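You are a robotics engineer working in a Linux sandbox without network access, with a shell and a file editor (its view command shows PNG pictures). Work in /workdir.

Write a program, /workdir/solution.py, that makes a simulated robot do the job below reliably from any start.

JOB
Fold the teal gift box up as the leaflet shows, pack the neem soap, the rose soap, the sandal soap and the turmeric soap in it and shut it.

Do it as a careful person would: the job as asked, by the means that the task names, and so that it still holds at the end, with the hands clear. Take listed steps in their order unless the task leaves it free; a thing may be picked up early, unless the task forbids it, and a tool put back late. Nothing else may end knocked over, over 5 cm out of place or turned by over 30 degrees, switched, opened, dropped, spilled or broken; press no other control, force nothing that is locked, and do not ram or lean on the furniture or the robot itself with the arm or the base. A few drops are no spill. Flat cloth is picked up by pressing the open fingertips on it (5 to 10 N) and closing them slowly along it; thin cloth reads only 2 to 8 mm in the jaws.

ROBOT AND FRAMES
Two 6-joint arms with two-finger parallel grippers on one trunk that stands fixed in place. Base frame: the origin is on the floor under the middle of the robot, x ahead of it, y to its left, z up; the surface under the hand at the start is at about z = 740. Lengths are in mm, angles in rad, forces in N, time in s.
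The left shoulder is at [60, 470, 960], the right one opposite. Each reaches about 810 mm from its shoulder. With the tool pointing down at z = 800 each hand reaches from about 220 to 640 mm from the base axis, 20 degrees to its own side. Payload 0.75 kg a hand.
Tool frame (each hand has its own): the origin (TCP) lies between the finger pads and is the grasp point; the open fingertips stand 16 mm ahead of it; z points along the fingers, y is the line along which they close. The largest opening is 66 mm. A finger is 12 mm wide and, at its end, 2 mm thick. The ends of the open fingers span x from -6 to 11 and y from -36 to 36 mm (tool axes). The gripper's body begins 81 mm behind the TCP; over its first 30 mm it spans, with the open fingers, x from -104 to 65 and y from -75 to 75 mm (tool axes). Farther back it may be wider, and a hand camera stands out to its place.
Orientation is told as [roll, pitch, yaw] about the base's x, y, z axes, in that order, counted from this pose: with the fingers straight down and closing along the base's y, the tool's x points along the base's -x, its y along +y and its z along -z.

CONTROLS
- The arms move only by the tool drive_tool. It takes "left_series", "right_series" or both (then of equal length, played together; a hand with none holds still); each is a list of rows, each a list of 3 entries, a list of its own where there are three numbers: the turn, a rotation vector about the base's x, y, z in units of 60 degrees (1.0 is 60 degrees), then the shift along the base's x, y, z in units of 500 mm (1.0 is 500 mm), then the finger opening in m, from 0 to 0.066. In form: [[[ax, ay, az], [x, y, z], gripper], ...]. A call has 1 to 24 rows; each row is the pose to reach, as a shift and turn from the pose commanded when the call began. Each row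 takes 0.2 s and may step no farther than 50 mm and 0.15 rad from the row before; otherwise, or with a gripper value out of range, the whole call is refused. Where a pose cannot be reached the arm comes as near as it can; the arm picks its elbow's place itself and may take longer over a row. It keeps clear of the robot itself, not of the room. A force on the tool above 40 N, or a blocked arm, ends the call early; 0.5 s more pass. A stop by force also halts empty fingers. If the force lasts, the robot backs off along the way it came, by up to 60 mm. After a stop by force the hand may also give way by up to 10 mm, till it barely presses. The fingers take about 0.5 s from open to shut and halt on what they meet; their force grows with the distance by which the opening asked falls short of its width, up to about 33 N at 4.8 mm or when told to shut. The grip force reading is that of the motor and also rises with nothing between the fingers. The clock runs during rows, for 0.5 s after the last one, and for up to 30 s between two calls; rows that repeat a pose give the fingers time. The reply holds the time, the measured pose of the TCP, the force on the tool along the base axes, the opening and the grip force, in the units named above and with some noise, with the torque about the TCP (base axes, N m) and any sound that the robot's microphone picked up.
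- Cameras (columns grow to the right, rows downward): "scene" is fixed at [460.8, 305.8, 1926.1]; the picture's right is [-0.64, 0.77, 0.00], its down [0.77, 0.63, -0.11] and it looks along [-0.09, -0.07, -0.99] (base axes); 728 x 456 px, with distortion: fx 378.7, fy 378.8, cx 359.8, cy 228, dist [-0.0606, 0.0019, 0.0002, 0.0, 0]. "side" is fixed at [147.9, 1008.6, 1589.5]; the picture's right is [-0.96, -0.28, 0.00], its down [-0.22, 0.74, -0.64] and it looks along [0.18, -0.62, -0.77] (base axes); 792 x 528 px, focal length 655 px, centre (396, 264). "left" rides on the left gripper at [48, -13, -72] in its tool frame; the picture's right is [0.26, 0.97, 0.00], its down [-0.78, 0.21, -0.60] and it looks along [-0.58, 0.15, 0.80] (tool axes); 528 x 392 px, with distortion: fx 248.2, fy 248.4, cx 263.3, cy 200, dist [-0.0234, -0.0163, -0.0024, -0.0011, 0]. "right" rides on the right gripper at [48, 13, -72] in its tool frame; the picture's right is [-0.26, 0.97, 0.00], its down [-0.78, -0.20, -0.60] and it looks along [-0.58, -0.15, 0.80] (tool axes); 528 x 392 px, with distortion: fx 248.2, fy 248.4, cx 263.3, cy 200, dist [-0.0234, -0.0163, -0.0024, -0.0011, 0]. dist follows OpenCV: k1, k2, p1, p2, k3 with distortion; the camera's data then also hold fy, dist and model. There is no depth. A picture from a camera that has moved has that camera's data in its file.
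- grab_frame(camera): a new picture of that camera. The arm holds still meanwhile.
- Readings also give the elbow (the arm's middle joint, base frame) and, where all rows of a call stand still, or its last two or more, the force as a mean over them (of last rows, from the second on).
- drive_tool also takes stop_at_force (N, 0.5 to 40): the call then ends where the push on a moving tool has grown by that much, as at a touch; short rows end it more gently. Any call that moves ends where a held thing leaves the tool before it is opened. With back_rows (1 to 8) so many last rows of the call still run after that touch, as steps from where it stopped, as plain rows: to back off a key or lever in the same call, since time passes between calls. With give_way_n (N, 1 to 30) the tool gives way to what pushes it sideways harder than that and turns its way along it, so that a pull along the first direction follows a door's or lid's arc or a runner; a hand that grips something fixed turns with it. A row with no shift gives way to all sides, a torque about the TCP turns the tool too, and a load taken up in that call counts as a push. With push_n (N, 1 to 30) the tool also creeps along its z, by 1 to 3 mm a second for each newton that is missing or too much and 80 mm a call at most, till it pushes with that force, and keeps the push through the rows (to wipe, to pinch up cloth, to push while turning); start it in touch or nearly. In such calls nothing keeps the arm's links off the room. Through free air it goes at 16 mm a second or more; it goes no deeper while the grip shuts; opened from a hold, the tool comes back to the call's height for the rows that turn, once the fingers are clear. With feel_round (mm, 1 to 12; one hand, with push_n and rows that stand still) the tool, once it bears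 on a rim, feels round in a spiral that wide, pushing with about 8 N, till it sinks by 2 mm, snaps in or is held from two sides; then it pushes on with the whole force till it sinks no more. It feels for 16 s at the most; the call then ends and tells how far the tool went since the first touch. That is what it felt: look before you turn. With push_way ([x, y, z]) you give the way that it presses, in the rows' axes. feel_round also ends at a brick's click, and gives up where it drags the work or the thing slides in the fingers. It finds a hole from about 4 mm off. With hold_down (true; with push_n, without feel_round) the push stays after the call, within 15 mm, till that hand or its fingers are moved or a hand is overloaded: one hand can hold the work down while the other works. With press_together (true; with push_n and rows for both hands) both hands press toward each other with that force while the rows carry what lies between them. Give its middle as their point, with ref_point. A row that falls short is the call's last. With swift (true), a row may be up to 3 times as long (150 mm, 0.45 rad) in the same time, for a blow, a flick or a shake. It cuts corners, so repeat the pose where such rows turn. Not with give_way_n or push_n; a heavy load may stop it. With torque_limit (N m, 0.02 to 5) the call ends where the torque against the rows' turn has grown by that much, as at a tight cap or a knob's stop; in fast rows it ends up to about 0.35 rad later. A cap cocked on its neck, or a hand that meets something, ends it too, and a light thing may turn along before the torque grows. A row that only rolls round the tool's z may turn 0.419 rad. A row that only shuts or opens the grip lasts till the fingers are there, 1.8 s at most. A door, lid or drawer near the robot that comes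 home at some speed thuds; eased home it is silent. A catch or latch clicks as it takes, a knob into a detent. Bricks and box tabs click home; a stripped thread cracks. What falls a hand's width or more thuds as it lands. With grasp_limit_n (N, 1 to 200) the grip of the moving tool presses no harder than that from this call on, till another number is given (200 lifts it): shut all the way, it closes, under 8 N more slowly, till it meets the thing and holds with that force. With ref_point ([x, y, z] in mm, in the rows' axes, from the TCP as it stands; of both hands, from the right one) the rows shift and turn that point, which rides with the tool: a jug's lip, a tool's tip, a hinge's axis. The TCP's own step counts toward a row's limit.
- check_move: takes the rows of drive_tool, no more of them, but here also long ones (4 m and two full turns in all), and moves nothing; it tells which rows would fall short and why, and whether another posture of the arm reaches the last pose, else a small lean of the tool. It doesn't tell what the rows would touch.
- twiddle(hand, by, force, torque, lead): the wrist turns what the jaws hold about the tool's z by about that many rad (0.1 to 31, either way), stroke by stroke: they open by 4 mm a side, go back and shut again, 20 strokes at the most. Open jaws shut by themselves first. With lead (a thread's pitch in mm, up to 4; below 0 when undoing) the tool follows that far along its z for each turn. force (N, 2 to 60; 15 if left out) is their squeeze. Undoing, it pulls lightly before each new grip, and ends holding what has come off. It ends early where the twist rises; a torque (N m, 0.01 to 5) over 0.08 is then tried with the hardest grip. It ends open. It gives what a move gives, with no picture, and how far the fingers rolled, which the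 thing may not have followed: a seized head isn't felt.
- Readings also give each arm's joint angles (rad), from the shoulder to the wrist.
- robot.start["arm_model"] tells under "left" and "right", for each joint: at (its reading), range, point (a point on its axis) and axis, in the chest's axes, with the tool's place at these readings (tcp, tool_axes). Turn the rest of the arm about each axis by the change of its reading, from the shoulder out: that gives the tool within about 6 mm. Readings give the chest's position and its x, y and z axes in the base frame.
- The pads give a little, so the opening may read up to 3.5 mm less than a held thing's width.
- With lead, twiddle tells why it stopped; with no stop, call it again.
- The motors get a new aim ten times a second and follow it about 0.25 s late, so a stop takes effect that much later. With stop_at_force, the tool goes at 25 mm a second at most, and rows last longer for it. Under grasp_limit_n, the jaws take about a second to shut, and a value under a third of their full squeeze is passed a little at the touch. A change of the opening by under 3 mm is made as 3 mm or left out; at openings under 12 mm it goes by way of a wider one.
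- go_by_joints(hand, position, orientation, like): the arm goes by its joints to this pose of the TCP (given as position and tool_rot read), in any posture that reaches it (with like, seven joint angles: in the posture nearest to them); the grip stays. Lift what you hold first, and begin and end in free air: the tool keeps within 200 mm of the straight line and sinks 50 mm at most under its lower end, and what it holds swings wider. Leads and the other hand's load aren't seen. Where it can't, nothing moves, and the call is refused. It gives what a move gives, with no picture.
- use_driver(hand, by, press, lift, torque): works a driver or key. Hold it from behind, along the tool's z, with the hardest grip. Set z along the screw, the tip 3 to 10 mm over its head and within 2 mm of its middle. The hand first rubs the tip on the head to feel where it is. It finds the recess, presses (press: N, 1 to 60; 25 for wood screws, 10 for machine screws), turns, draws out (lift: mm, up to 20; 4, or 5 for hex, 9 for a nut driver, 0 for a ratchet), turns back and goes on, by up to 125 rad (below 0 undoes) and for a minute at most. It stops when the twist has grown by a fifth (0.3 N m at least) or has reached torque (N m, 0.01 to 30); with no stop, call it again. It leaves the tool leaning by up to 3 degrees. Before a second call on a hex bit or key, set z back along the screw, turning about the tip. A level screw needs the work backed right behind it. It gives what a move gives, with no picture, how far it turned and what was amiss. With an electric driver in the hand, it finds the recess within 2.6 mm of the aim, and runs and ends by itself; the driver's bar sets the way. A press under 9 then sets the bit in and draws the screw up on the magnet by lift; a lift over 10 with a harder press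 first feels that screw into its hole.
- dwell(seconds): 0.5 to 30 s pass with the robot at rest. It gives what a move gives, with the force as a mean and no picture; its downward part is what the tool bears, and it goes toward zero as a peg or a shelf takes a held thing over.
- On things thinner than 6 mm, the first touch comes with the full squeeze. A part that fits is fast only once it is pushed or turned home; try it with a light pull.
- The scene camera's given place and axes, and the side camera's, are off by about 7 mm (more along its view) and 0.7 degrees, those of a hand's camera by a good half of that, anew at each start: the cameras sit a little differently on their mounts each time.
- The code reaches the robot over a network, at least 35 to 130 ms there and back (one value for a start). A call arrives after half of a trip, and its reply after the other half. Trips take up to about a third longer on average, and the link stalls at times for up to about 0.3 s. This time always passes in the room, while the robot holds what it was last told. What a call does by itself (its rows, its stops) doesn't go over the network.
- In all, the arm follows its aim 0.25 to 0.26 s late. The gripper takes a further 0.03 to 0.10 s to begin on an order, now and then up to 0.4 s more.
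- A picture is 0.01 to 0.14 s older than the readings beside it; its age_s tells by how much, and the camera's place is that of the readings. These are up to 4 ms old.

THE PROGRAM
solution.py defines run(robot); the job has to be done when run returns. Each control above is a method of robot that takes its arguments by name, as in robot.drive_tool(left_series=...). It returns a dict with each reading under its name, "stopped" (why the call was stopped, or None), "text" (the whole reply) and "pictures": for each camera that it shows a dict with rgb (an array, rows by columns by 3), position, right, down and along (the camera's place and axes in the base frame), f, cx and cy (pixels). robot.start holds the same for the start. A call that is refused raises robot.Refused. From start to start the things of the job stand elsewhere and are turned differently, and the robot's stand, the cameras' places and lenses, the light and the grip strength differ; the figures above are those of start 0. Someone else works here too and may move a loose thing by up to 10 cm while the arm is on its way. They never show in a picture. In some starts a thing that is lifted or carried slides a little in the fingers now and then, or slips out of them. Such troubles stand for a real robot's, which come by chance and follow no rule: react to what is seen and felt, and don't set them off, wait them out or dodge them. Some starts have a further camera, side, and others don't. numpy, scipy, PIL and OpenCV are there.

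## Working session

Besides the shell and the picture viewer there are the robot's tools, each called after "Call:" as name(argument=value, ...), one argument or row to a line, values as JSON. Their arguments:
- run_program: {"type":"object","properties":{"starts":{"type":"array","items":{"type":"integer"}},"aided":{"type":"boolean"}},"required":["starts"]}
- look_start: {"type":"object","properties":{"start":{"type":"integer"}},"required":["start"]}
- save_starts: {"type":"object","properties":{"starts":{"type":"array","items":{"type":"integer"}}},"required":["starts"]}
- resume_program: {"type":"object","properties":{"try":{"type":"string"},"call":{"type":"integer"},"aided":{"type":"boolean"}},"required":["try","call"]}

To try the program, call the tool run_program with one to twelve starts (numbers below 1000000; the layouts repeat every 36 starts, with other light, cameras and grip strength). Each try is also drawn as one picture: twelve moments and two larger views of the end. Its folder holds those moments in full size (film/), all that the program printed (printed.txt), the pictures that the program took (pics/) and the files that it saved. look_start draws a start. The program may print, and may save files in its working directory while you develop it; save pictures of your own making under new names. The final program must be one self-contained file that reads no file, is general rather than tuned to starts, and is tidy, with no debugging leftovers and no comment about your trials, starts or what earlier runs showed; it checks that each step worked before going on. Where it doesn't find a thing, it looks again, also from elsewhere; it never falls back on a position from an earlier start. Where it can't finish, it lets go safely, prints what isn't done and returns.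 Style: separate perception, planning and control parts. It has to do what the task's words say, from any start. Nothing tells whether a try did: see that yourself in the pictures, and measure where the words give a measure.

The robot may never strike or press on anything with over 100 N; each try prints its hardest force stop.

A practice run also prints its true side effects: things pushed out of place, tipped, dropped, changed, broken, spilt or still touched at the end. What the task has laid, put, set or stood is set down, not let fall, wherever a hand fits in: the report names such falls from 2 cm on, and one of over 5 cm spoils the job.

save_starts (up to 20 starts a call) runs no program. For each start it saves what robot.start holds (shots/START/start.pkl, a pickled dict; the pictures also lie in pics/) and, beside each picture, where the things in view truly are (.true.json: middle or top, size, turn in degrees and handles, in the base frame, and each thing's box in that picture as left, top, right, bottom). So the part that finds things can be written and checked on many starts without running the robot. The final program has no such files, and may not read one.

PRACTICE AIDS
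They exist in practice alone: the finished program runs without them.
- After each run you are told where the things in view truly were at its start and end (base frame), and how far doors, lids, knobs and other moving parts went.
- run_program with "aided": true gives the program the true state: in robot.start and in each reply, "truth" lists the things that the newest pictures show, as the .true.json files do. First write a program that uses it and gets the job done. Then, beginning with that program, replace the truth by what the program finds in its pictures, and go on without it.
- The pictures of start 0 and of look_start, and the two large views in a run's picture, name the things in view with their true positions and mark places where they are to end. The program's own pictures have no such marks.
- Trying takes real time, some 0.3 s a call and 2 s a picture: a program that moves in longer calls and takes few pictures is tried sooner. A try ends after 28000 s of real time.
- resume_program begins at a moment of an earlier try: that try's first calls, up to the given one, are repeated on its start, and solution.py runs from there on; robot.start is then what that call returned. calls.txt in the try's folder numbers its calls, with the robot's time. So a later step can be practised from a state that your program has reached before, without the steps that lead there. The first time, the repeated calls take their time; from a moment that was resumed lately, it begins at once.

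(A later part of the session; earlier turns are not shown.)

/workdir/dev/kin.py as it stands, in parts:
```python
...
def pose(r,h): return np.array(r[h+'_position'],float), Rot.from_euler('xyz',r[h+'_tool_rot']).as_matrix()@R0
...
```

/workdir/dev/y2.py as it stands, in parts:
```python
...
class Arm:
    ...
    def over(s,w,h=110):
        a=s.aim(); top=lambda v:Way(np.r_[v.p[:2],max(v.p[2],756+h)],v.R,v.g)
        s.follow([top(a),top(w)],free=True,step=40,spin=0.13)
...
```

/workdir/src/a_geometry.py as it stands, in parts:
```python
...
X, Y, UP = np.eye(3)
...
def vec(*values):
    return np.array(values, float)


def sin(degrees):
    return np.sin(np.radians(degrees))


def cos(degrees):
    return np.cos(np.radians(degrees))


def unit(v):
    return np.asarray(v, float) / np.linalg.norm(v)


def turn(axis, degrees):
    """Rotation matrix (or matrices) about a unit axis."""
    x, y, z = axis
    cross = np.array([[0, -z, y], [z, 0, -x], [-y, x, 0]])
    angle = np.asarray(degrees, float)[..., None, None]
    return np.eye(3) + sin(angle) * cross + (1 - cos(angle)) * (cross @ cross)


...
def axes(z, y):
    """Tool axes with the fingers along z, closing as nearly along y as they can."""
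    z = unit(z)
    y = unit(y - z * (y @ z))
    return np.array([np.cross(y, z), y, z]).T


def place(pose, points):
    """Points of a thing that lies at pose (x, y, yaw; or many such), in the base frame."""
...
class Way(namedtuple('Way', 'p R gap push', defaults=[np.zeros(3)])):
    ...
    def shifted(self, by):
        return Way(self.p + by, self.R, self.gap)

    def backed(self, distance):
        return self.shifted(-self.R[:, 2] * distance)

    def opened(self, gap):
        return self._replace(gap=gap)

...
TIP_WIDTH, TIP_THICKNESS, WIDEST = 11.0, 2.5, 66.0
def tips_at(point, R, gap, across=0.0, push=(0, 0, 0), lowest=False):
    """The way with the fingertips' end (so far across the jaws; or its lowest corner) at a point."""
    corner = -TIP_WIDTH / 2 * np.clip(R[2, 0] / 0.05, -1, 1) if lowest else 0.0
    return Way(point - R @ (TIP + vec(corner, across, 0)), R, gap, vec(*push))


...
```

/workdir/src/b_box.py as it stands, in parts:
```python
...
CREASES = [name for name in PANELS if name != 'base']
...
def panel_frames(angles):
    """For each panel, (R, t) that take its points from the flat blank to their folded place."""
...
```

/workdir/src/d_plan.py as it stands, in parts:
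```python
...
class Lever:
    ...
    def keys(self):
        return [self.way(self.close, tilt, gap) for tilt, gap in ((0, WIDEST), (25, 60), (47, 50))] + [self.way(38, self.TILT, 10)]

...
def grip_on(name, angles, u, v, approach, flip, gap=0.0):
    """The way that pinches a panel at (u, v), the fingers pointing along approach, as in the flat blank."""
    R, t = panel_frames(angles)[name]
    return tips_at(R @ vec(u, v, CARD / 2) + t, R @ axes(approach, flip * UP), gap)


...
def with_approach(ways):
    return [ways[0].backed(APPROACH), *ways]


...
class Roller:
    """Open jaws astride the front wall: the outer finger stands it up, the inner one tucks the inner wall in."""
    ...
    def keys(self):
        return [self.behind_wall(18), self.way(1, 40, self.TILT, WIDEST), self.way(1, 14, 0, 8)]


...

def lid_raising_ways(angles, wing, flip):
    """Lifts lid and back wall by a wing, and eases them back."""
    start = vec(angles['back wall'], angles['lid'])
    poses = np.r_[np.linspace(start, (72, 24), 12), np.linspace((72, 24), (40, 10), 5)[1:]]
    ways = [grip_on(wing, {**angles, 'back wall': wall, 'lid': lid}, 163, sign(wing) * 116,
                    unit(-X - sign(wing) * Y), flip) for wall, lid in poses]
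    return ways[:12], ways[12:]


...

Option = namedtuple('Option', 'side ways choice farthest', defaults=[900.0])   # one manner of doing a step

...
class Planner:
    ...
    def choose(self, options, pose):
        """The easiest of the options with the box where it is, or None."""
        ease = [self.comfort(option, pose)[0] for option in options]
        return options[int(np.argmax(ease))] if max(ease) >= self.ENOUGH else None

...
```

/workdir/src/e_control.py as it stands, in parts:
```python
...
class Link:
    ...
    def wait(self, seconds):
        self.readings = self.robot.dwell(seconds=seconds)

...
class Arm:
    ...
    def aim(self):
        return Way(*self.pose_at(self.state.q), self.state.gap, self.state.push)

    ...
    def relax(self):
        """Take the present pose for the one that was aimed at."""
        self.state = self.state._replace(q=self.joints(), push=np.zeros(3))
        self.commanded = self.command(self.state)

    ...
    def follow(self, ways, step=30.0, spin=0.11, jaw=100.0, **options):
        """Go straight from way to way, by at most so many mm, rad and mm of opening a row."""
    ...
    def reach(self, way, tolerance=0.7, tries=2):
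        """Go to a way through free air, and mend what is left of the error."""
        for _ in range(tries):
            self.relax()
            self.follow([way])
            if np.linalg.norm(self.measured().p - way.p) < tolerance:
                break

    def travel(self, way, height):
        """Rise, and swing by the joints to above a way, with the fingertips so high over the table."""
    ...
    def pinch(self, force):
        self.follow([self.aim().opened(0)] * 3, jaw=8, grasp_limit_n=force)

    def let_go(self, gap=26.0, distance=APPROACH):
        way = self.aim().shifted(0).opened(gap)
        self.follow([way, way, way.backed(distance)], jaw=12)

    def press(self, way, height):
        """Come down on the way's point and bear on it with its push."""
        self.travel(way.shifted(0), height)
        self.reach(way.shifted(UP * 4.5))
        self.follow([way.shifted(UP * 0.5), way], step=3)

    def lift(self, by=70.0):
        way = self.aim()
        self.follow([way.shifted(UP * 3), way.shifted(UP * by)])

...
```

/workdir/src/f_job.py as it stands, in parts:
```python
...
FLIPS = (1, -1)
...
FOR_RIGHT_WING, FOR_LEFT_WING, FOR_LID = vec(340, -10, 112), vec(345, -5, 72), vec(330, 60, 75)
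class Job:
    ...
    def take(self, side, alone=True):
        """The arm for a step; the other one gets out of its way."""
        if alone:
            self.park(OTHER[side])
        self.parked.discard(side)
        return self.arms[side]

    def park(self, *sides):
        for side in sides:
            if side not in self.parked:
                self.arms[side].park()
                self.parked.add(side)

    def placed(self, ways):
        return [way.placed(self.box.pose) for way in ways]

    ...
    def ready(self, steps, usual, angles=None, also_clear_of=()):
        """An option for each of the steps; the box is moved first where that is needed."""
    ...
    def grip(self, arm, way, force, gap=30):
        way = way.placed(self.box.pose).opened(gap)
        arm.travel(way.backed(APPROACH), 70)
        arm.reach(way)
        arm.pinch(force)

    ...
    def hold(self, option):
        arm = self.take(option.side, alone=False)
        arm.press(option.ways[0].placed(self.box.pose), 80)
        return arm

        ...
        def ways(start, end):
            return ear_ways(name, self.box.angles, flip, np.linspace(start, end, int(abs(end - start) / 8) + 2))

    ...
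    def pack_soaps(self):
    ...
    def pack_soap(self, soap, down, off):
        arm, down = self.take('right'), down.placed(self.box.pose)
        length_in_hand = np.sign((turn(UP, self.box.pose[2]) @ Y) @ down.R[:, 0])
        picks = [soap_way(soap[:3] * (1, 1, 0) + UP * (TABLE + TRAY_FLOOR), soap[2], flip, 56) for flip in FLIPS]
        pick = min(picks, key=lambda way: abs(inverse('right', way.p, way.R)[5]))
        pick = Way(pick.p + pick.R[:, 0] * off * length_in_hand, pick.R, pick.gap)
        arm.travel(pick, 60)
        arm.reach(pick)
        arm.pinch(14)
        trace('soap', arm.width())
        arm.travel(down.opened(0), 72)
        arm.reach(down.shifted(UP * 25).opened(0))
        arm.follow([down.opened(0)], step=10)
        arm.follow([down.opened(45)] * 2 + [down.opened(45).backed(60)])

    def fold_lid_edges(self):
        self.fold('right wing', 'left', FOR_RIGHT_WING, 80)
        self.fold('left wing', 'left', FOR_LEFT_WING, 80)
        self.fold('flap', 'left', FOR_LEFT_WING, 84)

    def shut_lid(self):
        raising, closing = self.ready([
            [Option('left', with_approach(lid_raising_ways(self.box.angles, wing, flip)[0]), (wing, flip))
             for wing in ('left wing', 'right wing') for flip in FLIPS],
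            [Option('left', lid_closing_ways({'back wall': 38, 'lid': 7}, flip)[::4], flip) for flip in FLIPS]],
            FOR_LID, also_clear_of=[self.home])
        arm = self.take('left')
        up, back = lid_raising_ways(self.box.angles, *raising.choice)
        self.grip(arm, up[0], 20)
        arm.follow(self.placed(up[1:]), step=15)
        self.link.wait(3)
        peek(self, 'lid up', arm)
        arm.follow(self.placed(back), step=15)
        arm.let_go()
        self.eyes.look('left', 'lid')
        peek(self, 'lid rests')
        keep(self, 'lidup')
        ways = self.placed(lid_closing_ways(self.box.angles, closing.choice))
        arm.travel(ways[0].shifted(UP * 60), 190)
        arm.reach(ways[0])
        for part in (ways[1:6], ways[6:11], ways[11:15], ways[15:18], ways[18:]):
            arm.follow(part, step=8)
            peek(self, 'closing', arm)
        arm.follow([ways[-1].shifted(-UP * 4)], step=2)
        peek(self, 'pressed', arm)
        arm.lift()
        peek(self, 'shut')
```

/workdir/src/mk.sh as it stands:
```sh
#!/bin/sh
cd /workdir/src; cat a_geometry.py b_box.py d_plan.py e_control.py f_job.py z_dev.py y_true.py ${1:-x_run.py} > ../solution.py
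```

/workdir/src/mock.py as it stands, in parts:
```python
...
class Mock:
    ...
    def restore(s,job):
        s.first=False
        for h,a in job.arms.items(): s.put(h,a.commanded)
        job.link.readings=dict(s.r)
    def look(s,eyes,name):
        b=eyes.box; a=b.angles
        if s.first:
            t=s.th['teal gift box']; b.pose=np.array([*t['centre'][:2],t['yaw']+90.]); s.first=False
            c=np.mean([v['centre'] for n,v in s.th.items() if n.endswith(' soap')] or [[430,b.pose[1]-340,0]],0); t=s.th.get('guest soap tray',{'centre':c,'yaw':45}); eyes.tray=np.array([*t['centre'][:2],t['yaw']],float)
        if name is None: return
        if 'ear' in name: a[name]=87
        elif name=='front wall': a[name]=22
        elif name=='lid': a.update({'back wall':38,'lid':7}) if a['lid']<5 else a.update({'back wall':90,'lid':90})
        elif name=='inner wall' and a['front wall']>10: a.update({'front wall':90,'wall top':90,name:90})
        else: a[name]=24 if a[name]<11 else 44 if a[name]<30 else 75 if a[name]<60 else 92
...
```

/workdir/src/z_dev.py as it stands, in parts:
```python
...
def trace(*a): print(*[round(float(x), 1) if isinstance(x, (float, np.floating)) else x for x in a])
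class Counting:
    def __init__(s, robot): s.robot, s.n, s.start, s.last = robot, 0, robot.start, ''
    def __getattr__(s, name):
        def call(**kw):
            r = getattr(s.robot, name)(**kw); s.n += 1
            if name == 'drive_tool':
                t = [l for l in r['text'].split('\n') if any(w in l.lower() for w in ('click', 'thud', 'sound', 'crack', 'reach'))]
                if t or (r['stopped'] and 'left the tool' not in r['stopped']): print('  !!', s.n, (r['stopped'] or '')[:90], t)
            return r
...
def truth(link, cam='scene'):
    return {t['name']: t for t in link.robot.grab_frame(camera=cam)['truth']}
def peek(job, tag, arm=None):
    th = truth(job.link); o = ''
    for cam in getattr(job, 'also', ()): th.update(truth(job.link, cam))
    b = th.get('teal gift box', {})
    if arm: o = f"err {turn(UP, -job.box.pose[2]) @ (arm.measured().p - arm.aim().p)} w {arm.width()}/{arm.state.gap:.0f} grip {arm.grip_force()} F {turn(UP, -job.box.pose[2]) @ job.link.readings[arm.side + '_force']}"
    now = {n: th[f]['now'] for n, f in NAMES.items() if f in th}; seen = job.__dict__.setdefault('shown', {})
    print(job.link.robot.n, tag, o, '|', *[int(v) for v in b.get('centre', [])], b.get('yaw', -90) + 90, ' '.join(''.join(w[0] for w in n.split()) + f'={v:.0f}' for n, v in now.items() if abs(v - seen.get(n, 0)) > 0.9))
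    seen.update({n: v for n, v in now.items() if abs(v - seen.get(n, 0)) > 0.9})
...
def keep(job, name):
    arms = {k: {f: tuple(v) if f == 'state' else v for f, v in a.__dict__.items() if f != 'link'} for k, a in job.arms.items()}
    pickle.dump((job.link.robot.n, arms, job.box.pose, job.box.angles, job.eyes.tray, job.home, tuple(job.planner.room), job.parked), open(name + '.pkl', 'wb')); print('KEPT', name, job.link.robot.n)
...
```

```bash
cd /workdir/src
cat > x_run.py <<'E'
def run(robot):
    job = Job(Counting(robot))
    restore(job, '051_start9/front')
    roller = job.planner.choose([Option('right', Roller(flip).keys(), Roller(flip)) for flip in FLIPS], job.box.pose).choice
    arm = job.take('right'); P = job.placed
    way = roller.way(-10, 12, 0, 26).placed(job.box.pose)
    arm.travel(way, 75); arm.reach(way); peek(job, 'astride', arm)
    for f in (8, 14, 22, 200):
        arm.pinch(f); peek(job, f'pinch {f}', arm)
    arm.relax(); here = arm.aim()
    arm.follow([here._replace(push=-15 * UP).opened(0)]); peek(job, 'down', arm)
    arm.follow([here._replace(push=-15 * UP).opened(0)] * 3, grasp_limit_n=8); peek(job, 'eased', arm)
    arm.relax(); arm.let_go(26, 70); peek(job, 'free', arm); job.eyes.look(); keep(job, 'front')
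E
sh mk.sh && python3 mock.py 9 2>&1 | tail -2 | cut -c1-100
```

```text
KEPT front 336
mock ok 9 10 calls 14 s
```

Call:
resume_program(
  try="051_start9",
  call=318,
  aided=true,
)

```text
start 9: the program ran to its end; ended at 594 s after 19 calls; force stops 0; side effects: soap dish was pushed out of place; picture: runs/052_start9/film.png
truly, at the start (base frame, mm): teal gift box middle [342.0, 49.0, 741.0], turned -95.0 degrees; neem soap middle [480.0, -239.0, 754.0], turned -100.0 degrees; teal gift box inside top [344.0, 49.0, 743.0], turned -95.0 degrees; rose soap middle [399.0, -220.0, 754.0], turned -105.0 degrees; sandal soap middle [457.0, -340.0, 754.0], turned -107.0 degrees; turmeric soap middle [375.0, -321.0, 754.0], turned -101.0 degrees; teal gift box back wall middle [433.0, 41.0, 741.0], turned to 0.0 degrees (shut 90.0, open 0.0); guest soap tray middle [428.0, -280.0, 747.0], turned 167.0 degrees; teal gift box right side middle [331.0, -76.0, 741.0], turned to 0.0 degrees (shut 90.0, open 0.0); teal gift box front wall middle [252.0, 56.0, 741.0], turned to -0.0 degrees (shut 90.0, open 0.0); teal gift box right back ear middle [421.0, -84.0, 741.0], turned to 0.0 degrees (shut 90.0, open 0.0); teal gift box wall top middle [224.0, 59.0, 741.0], turned to -0.0 degrees (shut 90.0, open 0.0); teal gift box right front ear middle [239.0, -68.0, 741.0], turned to -0.0 degrees (shut 90.0, open 0.0); teal gift box left side middle [353.0, 174.0, 741.0], turned to -0.0 degrees (shut 90.0, open 0.0); teal gift box inner wall middle [198.0, 61.0, 741.0], turned to 0.0 degrees (shut 90.0, open 0.0); teal gift box lid middle [518.0, 34.0, 741.0], turned to 0.0 degrees (shut 90.0, open 0.0)
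truly, at the end (base frame, mm): teal gift box middle [323.0, -40.0, 742.0], turned 12.0 degrees; neem soap middle [519.0, -335.0, 754.0], turned -101.0 degrees; teal gift box inside top [323.0, -38.0, 743.0], turned 12.0 degrees; rose soap middle [437.0, -316.0, 754.0], turned -106.0 degrees; sandal soap middle [495.0, -437.0, 754.0], turned -108.0 degrees; turmeric soap middle [413.0, -417.0, 754.0], turned -102.0 degrees; teal gift box wall top middle [336.0, -102.0, 790.0], turned to 81.0 degrees (shut 90.0, open 0.0); teal gift box inner wall middle [335.0, -98.0, 767.0], turned to 98.1 degrees (shut 90.0, open 0.0); teal gift box front wall middle [337.0, -105.0, 766.0], turned to 89.5 degrees (shut 90.0, open 0.0); teal gift box left side middle [224.0, -61.0, 766.0], turned to 90.2 degrees (shut 90.0, open 0.0); teal gift box right side middle [422.0, -19.0, 766.0], turned to 90.4 degrees (shut 90.0, open 0.0); teal gift box right back ear middle [382.0, 39.0, 765.0], turned to 85.6 degrees (shut 90.0, open 0.0); teal gift box left back ear middle [236.0, 9.0, 765.0], turned to 84.2 degrees (shut 90.0, open 0.0); teal gift box back wall middle [304.0, 49.0, 742.0], turned to -0.0 degrees (shut 90.0, open 0.0); teal gift box lid middle [286.0, 132.0, 742.0], turned to 0.0 degrees (shut 90.0, open 0.0); teal gift box left lid wing middle [173.0, 111.0, 742.0], turned to 0.8 degrees (shut 90.0, open 0.0)
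truly, parts that move: teal gift box back wall turns from 90 (shut) to 0 (open) degrees: 0 at the start, -0.2 to 0.8 on the way, -0 at the end; teal gift box right side turns from 90 (shut) to 0 (open) degrees: 0 at the start, 0 to 90.6 on the way, 90.4 at the end; teal gift box front wall turns from 90 (shut) to 0 (open) degrees: -0 at the start, -0 to 90.5 on the way, 89.5 at the end; teal gift box right back ear turns from 90 (shut) to 0 (open) degrees: 0 at the start, 0 to 85.7 on the way, 85.6 at the end; teal gift box wall top turns from 90 (shut) to 0 (open) degrees: -0 at the start, -0 to 97.7 on the way, 81 at the end; teal gift box right front ear turns from 90 (shut) to 0 (open) degrees: -0 at the start, -0 to -0 on the way, -0 at the end; teal gift box left side turns from 90 (shut) to 0 (open) degrees: -0 at the start, -0 to 90.2 on the way, 90.2 at the end; teal gift box inner wall turns from 90 (shut) to 0 (open) degrees: 0 at the start, 0 to 109.9 on the way, 98.1 at the end
322 astride err [ 1.  0. -2.] w 25.8/26 grip 0.1 F [ 3. -4.  6.] | 324 -40 742 102.0 fw=90 wt=70 iw=107 ls=90 lbe=84 rs=90 rbe=86
324 pinch 8 err [-2.  1. -4.] w 8.7/0 grip 8.1 F [-7.  8.  5.] | 324 -41 742 102.0 wt=71 iw=109
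326 pinch 14 err [-2.  1. -4.] w 8.7/0 grip 12.1 F [-1.  2.  6.] | 324 -41 742 102.0 
328 pinch 22 err [-2.  1. -4.] w 8.4/0 grip 18.6 F [-1.  2.  6.] | 324 -41 742 102.0 
330 pinch 200 err [-2.  1. -4.] w 8.4/0 grip 32.8 F [-0.  3.  6.] | 324 -41 742 102.0 
332 down err [ 0.  0. -0.] w 8.4/0 grip 33.0 F [ 2. -2. 20.] | 324 -41 742 102.0 wt=72
  !! 333  ['heard: click, click']
334 eased err [-1.  2. -6.] w 9.1/0 grip 5.8 F [ 7. -8. 17.] | 324 -43 741 102.0 wt=81 iw=100
336 free err [ -4.   4. -13.] w 26.2/26 grip 0.0 F [-2.  2. -9.] | 323 -40 742 102.0 iw=98
KEPT front 337
```

```bash
cd /workdir/src
python3 - <<'E'
s=open('z_dev.py').read()
s=s.replace("if t or (r['stopped']","if getattr(s, 'verbose', 0) == 1 and r['stopped']: print('  stop', s.n, [k for k in kw if 'series' in k], s.F, r['left_force'], r['right_force'])\n                s.F = r['left_force'], r['right_force']\n                if t or (r['stopped']").replace("s.robot, s.n, s.start, s.last = robot, 0, robot.start, ''","s.robot, s.n, s.start, s.verbose, s.F = robot, 0, robot.start, 0, 0")
open('z_dev.py','w').write(s)
s=open('f_job.py').read()
s=s.replace("        arm.follow([down.opened(45)] * 2 + [down.opened(45).backed(60)])\n","""        peek(self, 'down', arm)
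        arm.follow([down.opened(45)] * 2 + [down.opened(45).backed(60)])
        trace(*[(n[:4], turn(UP, -self.box.pose[2]) @ (vec(*t['centre']) - place(self.box.pose, 0 * X)), t['yaw'], t['tilt']) for n, t in truth(self.link, 'right').items() if n.endswith('soap')])
""")
open('f_job.py','w').write(s)
E
cat > x_run.py <<'E'
def run(robot):
    job = Job(Counting(robot))
    restore(job, '052_start9/front')
    arm = job.take('right')
    o = job.planner.choose([Option('right', [tips_at(vec(-60, 0, 52.5), axes(-UP, f * Y), 20, push=-18 * UP)], None) for f in FLIPS], job.box.pose)
    arm.press(o.ways[0].placed(job.box.pose), 90); peek(job, 'press', arm)
    arm.lift(); peek(job, 'lifted', arm); job.eyes.look()
    job.pack_soaps(); keep(job, 'packed')
    job.fold_lid_edges(); keep(job, 'edges')
E
sh mk.sh && python3 mock.py 9 2>&1 | tail -2 | cut -c1-100
```

```text
KEPT edges 517
mock ok 9 143 calls 342 s
```

Call:
resume_program(
  try="052_start9",
  call=337,
  aided=true,
)

```text
start 9: the program ran to its end; ended at 865 s after 145 calls; force stops 1, the hardest at 40 N; side effects: soap dish was pushed out of place; picture: runs/053_start9/film.png
truly, at the start (base frame, mm): teal gift box middle [342.0, 49.0, 741.0], turned -95.0 degrees; neem soap middle [480.0, -239.0, 754.0], turned -100.0 degrees; teal gift box inside top [344.0, 49.0, 743.0], turned -95.0 degrees; rose soap middle [399.0, -220.0, 754.0], turned -105.0 degrees; sandal soap middle [457.0, -340.0, 754.0], turned -107.0 degrees; turmeric soap middle [375.0, -321.0, 754.0], turned -101.0 degrees; teal gift box back wall middle [433.0, 41.0, 741.0], turned to 0.0 degrees (shut 90.0, open 0.0); guest soap tray middle [428.0, -280.0, 747.0], turned 167.0 degrees; teal gift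 box right side middle [331.0, -76.0, 741.0], turned to 0.0 degrees (shut 90.0, open 0.0); teal gift box front wall middle [252.0, 56.0, 741.0], turned to -0.0 degrees (shut 90.0, open 0.0); teal gift box right back ear middle [421.0, -84.0, 741.0], turned to 0.0 degrees (shut 90.0, open 0.0); teal gift box wall top middle [224.0, 59.0, 741.0], turned to -0.0 degrees (shut 90.0, open 0.0); teal gift box right front ear middle [239.0, -68.0, 741.0], turned to -0.0 degrees (shut 90.0, open 0.0); teal gift box left side middle [353.0, 174.0, 741.0], turned to -0.0 degrees (shut 90.0, open 0.0); teal gift box inner wall middle [198.0, 61.0, 741.0], turned to 0.0 degrees (shut 90.0, open 0.0); teal gift box lid middle [518.0, 34.0, 741.0], turned to 0.0 degrees (shut 90.0, open 0.0)
truly, at the end (base frame, mm): teal gift box middle [342.0, -33.0, 741.0], turned -18.0 degrees; neem soap middle [289.0, -49.0, 753.0], turned 167.0 degrees; teal gift box inside top [343.0, -31.0, 743.0], turned -18.0 degrees; rose soap middle [379.0, -64.0, 753.0], turned -16.0 degrees; sandal soap middle [301.0, -2.0, 753.0], turned 167.0 degrees; turmeric soap middle [392.0, -19.0, 753.0], turned -16.0 degrees; teal gift box lid flap middle [416.0, 192.0, 761.0], turned to 91.9 degrees (shut 90.0, open 0.0); teal gift box left lid wing middle [305.0, 168.0, 759.0], turned to 84.3 degrees (shut 90.0, open 0.0); teal gift box lid middle [397.0, 135.0, 741.0], turned to -0.0 degrees (shut 90.0, open 0.0); teal gift box right lid wing middle [493.0, 106.0, 759.0], turned to 82.7 degrees (shut 90.0, open 0.0); teal gift box back wall middle [371.0, 53.0, 741.0], turned to 0.0 degrees (shut 90.0, open 0.0); teal gift box left back ear middle [292.0, 53.0, 765.0], turned to 83.9 degrees (shut 90.0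, open 0.0); teal gift box right back ear middle [433.0, 6.0, 765.0], turned to 85.4 degrees (shut 90.0, open 0.0); teal gift box left side middle [246.0, -1.0, 766.0], turned to 90.1 degrees (shut 90.0, open 0.0); teal gift box right side middle [438.0, -65.0, 766.0], turned to 90.6 degrees (shut 90.0, open 0.0); teal gift box inner wall middle [323.0, -90.0, 766.0], turned to 89.0 degrees (shut 90.0, open 0.0)
truly, parts that move: teal gift box back wall turns from 90 (shut) to 0 (open) degrees: 0 at the start, -0.2 to 0 on the way, 0 at the end; teal gift box right side turns from 90 (shut) to 0 (open) degrees: 0 at the start, 0 to 90.6 on the way, 90.6 at the end; teal gift box front wall turns from 90 (shut) to 0 (open) degrees: -0 at the start, -0 to 89.9 on the way, 89.4 at the end; teal gift box right back ear turns from 90 (shut) to 0 (open) degrees: 0 at the start, 0 to 85.6 on the way, 85.4 at the end; teal gift box wall top turns from 90 (shut) to 0 (open) degrees: -0 at the start, -0 to 90.1 on the way, 90.1 at the end; teal gift box right front ear turns from 90 (shut) to 0 (open) degrees: -0 at the start, -0 to -0 on the way, -0 at the end; teal gift box left side turns from 90 (shut) to 0 (open) degrees: -0 at the start, -0 to 90.2 on the way, 90.1 at the end; teal gift box inner wall turns from 90 (shut) to 0 (open) degrees: 0 at the start, 0 to 108.7 on the way, 89 at the end
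342 press err [-2.  0. -2.] w 20.1/20 grip 0.0 F [ 6. -5. 25.] | 323 -40 742 102.0 fw=89 wt=90 iw=89 ls=90 lfe=90 lbe=84 rs=90 rbe=86
344 lifted err [-2.  0. -7.] w 20.5/20 grip 0.1 F [-0.  1. -9.] | 323 -41 742 102.0 
soap 39.5
356 down err [1. 1. 0.] w 39.5/0 grip 11.7 F [ 2. -3.  5.] | 323 -41 742 102.0 
('neem', array([-15.,  45.,  14.]), -168.0, 0) ('rose', array([-293.,  -54.,   14.]), -106.0, 0) ('sand', array([-423.,  -86.,   14.]), -108.0, 0) ('turm', array([-386.,  -10.,   14.]), -102.0, 0)
soap 39.5
369 down err [ 1. -2.  1.] w 39.5/0 grip 13.5 F [ 1. -3.  9.] | 323 -41 741 102.0 
('neem', array([-15.,  45.,  13.]), -168.0, 0) ('rose', array([-14., -46.,  13.]), 12.0, 0) ('sand', array([-423.,  -86.,   14.]), -108.0, 0) ('turm', array([-386.,  -10.,   14.]), -102.0, 0)
soap 39.5
381 down err [-1.  1.  1.] w 39.5/0 grip 12.5 F [ 4. -3.  6.] | 323 -41 741 102.0 
('neem', array([-17.,  46.,  13.]), -169.0, 0) ('rose', array([-15., -46.,  13.]), 12.0, 0) ('sand', array([33., 44., 13.]), -168.0, 0) ('turm', array([-386.,  -10.,   14.]), -102.0, 0)
soap 39.5
393 down err [-1. -0.  2.] w 39.5/0 grip 13.1 F [ 4. -3.  4.] | 323 -41 741 102.0 
('neem', array([-17.,  46.,  13.]), -169.0, 0) ('rose', array([-18., -46.,  13.]), 12.0, 0) ('sand', array([33., 44., 13.]), -168.0, 0) ('turm', array([ 32., -46.,  13.]), 12.0, 0)
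KEPT packed 395
right wing 0.4 [323. -41. 102.]
  closed 9.9
406   tilted err [ 5. -4. -3.] w 36.9/20 grip 10.0 F [ 0. -8. 20.] | 321 -41 742 104.0 rw=49
right wing 24.2 [318. -41. 104.]
416   bent  | 317 -41 742 105.0 rw=145
right wing 82.8 [316. -43. 106.]
left wing 0.8 [316. -43. 106.]
carried right [340.   0.  72.] [341.  -2.  74.]
  closed 6.1
439   tilted err [-1.  0. -2.] w 36.9/20 grip 9.9 F [ 6. 17. 19.] | 343 -5 742 72.0 lw=50 rw=83
left wing 25.1 [346.  -2.  73.]
449   bent  | 347 -2 742 73.0 lw=147
left wing 84.4 [351.  -5.  72.]
flap 0.1 [351.  -5.  72.]
  closed 9.6
461   tilted err [ 6. -3. -2.] w 36.9/20 grip 9.2 F [13.  6. 23.] | 351 -10 742 73.0 f=50 lw=84
flap 26.3 [346.  -8.  72.]
  !! 470 stopped in row 20 (left hand): the force on the tool passed its limit at 40 N (the reading []
blocked stopped in row 20 (left hand): the force on the tool passed its limit at 40 N (the readings are from after the stop); the commanded pose is now the measured one
flap 76.8 [341. -27.  72.]
479   bent  | 342 -26 742 72.0 f=158
flap 91.9 [342. -33.  72.]
KEPT edges 482
```

```bash
cd /workdir/src
python3 - <<'E'
s=open('d_plan.py').read()
old=s[s.index("def lid_raising_ways(angles, wing, flip):"):s.index("Option = namedtuple(")]
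new='''def lid_raising_ways(angles, flip):
    """Lifts lid and back wall by the flap, and eases them back."""
    start, top, rest = vec(angles['back wall'], angles['lid'], 0), vec(86, 10, 25), vec(52, 3, 25)
    ways = [grip_on('flap', {**angles, 'back wall': wall, 'lid': lid, 'flap': 90 + lean - wall - lid}, 254, 0, -X, flip)
            for wall, lid, lean in np.r_[np.linspace(start, top, 12), np.linspace(top, rest, 5)[1:]]]
    return ways[:12], ways[12:]


def funnel_way(flip):
    """Fingertips that hold the box down by its front wall, sloping so that the flap slides down them into the box."""
    return tips_at(vec(-62.5, 0, 51), axes(unit(X - UP), flip * Y), 0, push=-10 * UP, lowest=True)


def lid_pushing_way(wall, lid, flip, off=0.0):
    """Fingertips on (or so far off) the outside of the lid."""
    R, t = panel_frames({**dict.fromkeys(CREASES, 0.0), 'back wall': wall, 'lid': lid})['lid']
    lean = np.interp(wall + lid, (135, 180), (45, 25))
    hand = axes(vec(-sin(lean), 0, -cos(lean)), flip * Y)
    corner = TIP_WIDTH / 2 * abs(hand[:, 0] @ R[:, 2])
    return tips_at(R @ vec(210, 0, -off - corner) + t, hand, 50)


def lid_closing_ways(angles, flip):
    """Up to where the flap is well inside the front wall."""
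    start = vec(angles['back wall'], angles['lid'])
    stops = np.r_[np.linspace(start, (90, 20), 6), np.linspace((90, 20), (90, 81), 11)[1:]]
    return [lid_pushing_way(*start, flip, 35)] + [lid_pushing_way(wall, lid, flip) for wall, lid in stops]


'''
s=s.replace(old,new); open('d_plan.py','w').write(s)
s=open('f_job.py').read()
old=s[s.index("    def shut_lid(self):"):]
new='''    def shut_lid(self):
        funnel, raising, closing = self.ready([
            [Option('right', [funnel_way(flip)], flip) for flip in FLIPS],
            [Option('left', with_approach(lid_raising_ways(self.box.angles, flip)[0]), flip) for flip in FLIPS],
            [Option('left', lid_closing_ways({'back wall': 50, 'lid': 3}, flip), flip) for flip in FLIPS]], FOR_LID)
        self.park('left')
        holder, arm = self.hold(funnel), self.take('left', alone=False)
        peek(self, 'held', holder); self.link.robot.verbose = 1
        up, back = lid_raising_ways(self.box.angles, raising.choice)
        self.grip(arm, up[0], 20)
        arm.follow(self.placed(up[1:]), step=20)
        self.link.wait(3)
        peek(self, 'lid up', arm)
        arm.follow(self.placed(back), step=20)
        arm.let_go(40)
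        self.eyes.look('left', 'lid')
        peek(self, 'lid rests', holder)
        keep(self, 'lidup')
        self.close_lid(arm, holder, closing.choice)

    def close_lid(self, arm, holder, flip):
        ways = self.placed(lid_closing_ways(self.box.angles, flip))
        arm.travel(ways[0].backed(40), 220)
        arm.reach(ways[0])
        self.also = ['right']
        for part in (ways[1:7], ways[7:10], ways[10:12], ways[12:14], ways[14:16], ways[16:]):
            arm.follow(part, step=8)
            peek(self, 'closing', arm)
        holder.follow([holder.aim().shifted(UP * 2), holder.aim().shifted(UP * 2).backed(50)])
        for push in (0, 8, 16):
            arm.follow(self.placed([lid_pushing_way(90, 90, flip)._replace(push=-push * UP)]), step=3)
            peek(self, 'pressed', arm)
        self.link.wait(5)
        arm.lift()
        peek(self, 'shut')
'''
s=s.replace(old,new); open('f_job.py','w').write(s)
E
cat > x_run.py <<'E'
def run(robot):
    job = Job(Counting(robot))
    restore(job, '053_start9/edges')
    job.shut_lid()
E
sed -i "s/{'back wall':38,'lid':7}/{'back wall':50,'lid':3}/" mock.py
sh mk.sh && python3 mock.py 9 2>&1 | tail -22 | cut -c1-100
```

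```text
carried left [330.  60.  90.] [330.  60.  90.]
494 held err [ -3.   0. -12.] w 0.0/0 grip 0.0 F [-0. -1. -0.] | 0 
502 lid up err [-3. -1.  9.] w 0.0/0 grip 0.0 F [ 0. -1. -0.] | 0 
505 lid rests err [ -3.   0. -12.] w 0.0/0 grip 0.0 F [-0. -1. -0.] | 0 
KEPT lidup 505
512 closing err [-4. -5.  7.] w 50.0/50 grip 0.0 F [ 0. -1. -0.] | 0 
515 closing err [-4. -5.  7.] w 50.0/50 grip 0.0 F [ 0. -1. -0.] | 0 
518 closing err [-4. -5.  8.] w 50.0/50 grip 0.0 F [ 0. -1. -0.] | 0 
521 closing err [-4. -5.  8.] w 50.0/50 grip 0.0 F [ 0. -1. -0.] | 0 
524 closing err [-4. -3.  9.] w 50.0/50 grip 0.0 F [ 0. -1. -0.] | 0 
527 closing err [-5. -3.  9.] w 50.0/50 grip 0.0 F [ 0. -1. -0.] | 0 
MOCK close right [339. -49. 858.] [13. 77.]
531 pressed err [-5. -3.  9.] w 50.0/50 grip 0.0 F [ 0. -1. -0.] | 0 
534 pressed err [ 1.  0. -3.] w 50.0/50 grip 0.0 F [ 0. -1. -0.] | 0 
537 pressed err [  7.   4. -14.] w 50.0/50 grip 0.0 F [ 0. -1. -0.] | 0 
541 shut  | 0 
mock ok 9 34 calls 80 s
```

```bash
cd /workdir && wc -l src/*.py && cat src/x_run.py
```

```text
  172 src/a_geometry.py
   72 src/b_box.py
  280 src/d_plan.py
  177 src/e_control.py
  344 src/f_job.py
   55 src/mock.py
    4 src/x_run.py
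   20 src/y_true.py
   47 src/z_dev.py
 1171 total
def run(robot):
    job = Job(Counting(robot))
    restore(job, '053_start9/edges')
    job.shut_lid()
```

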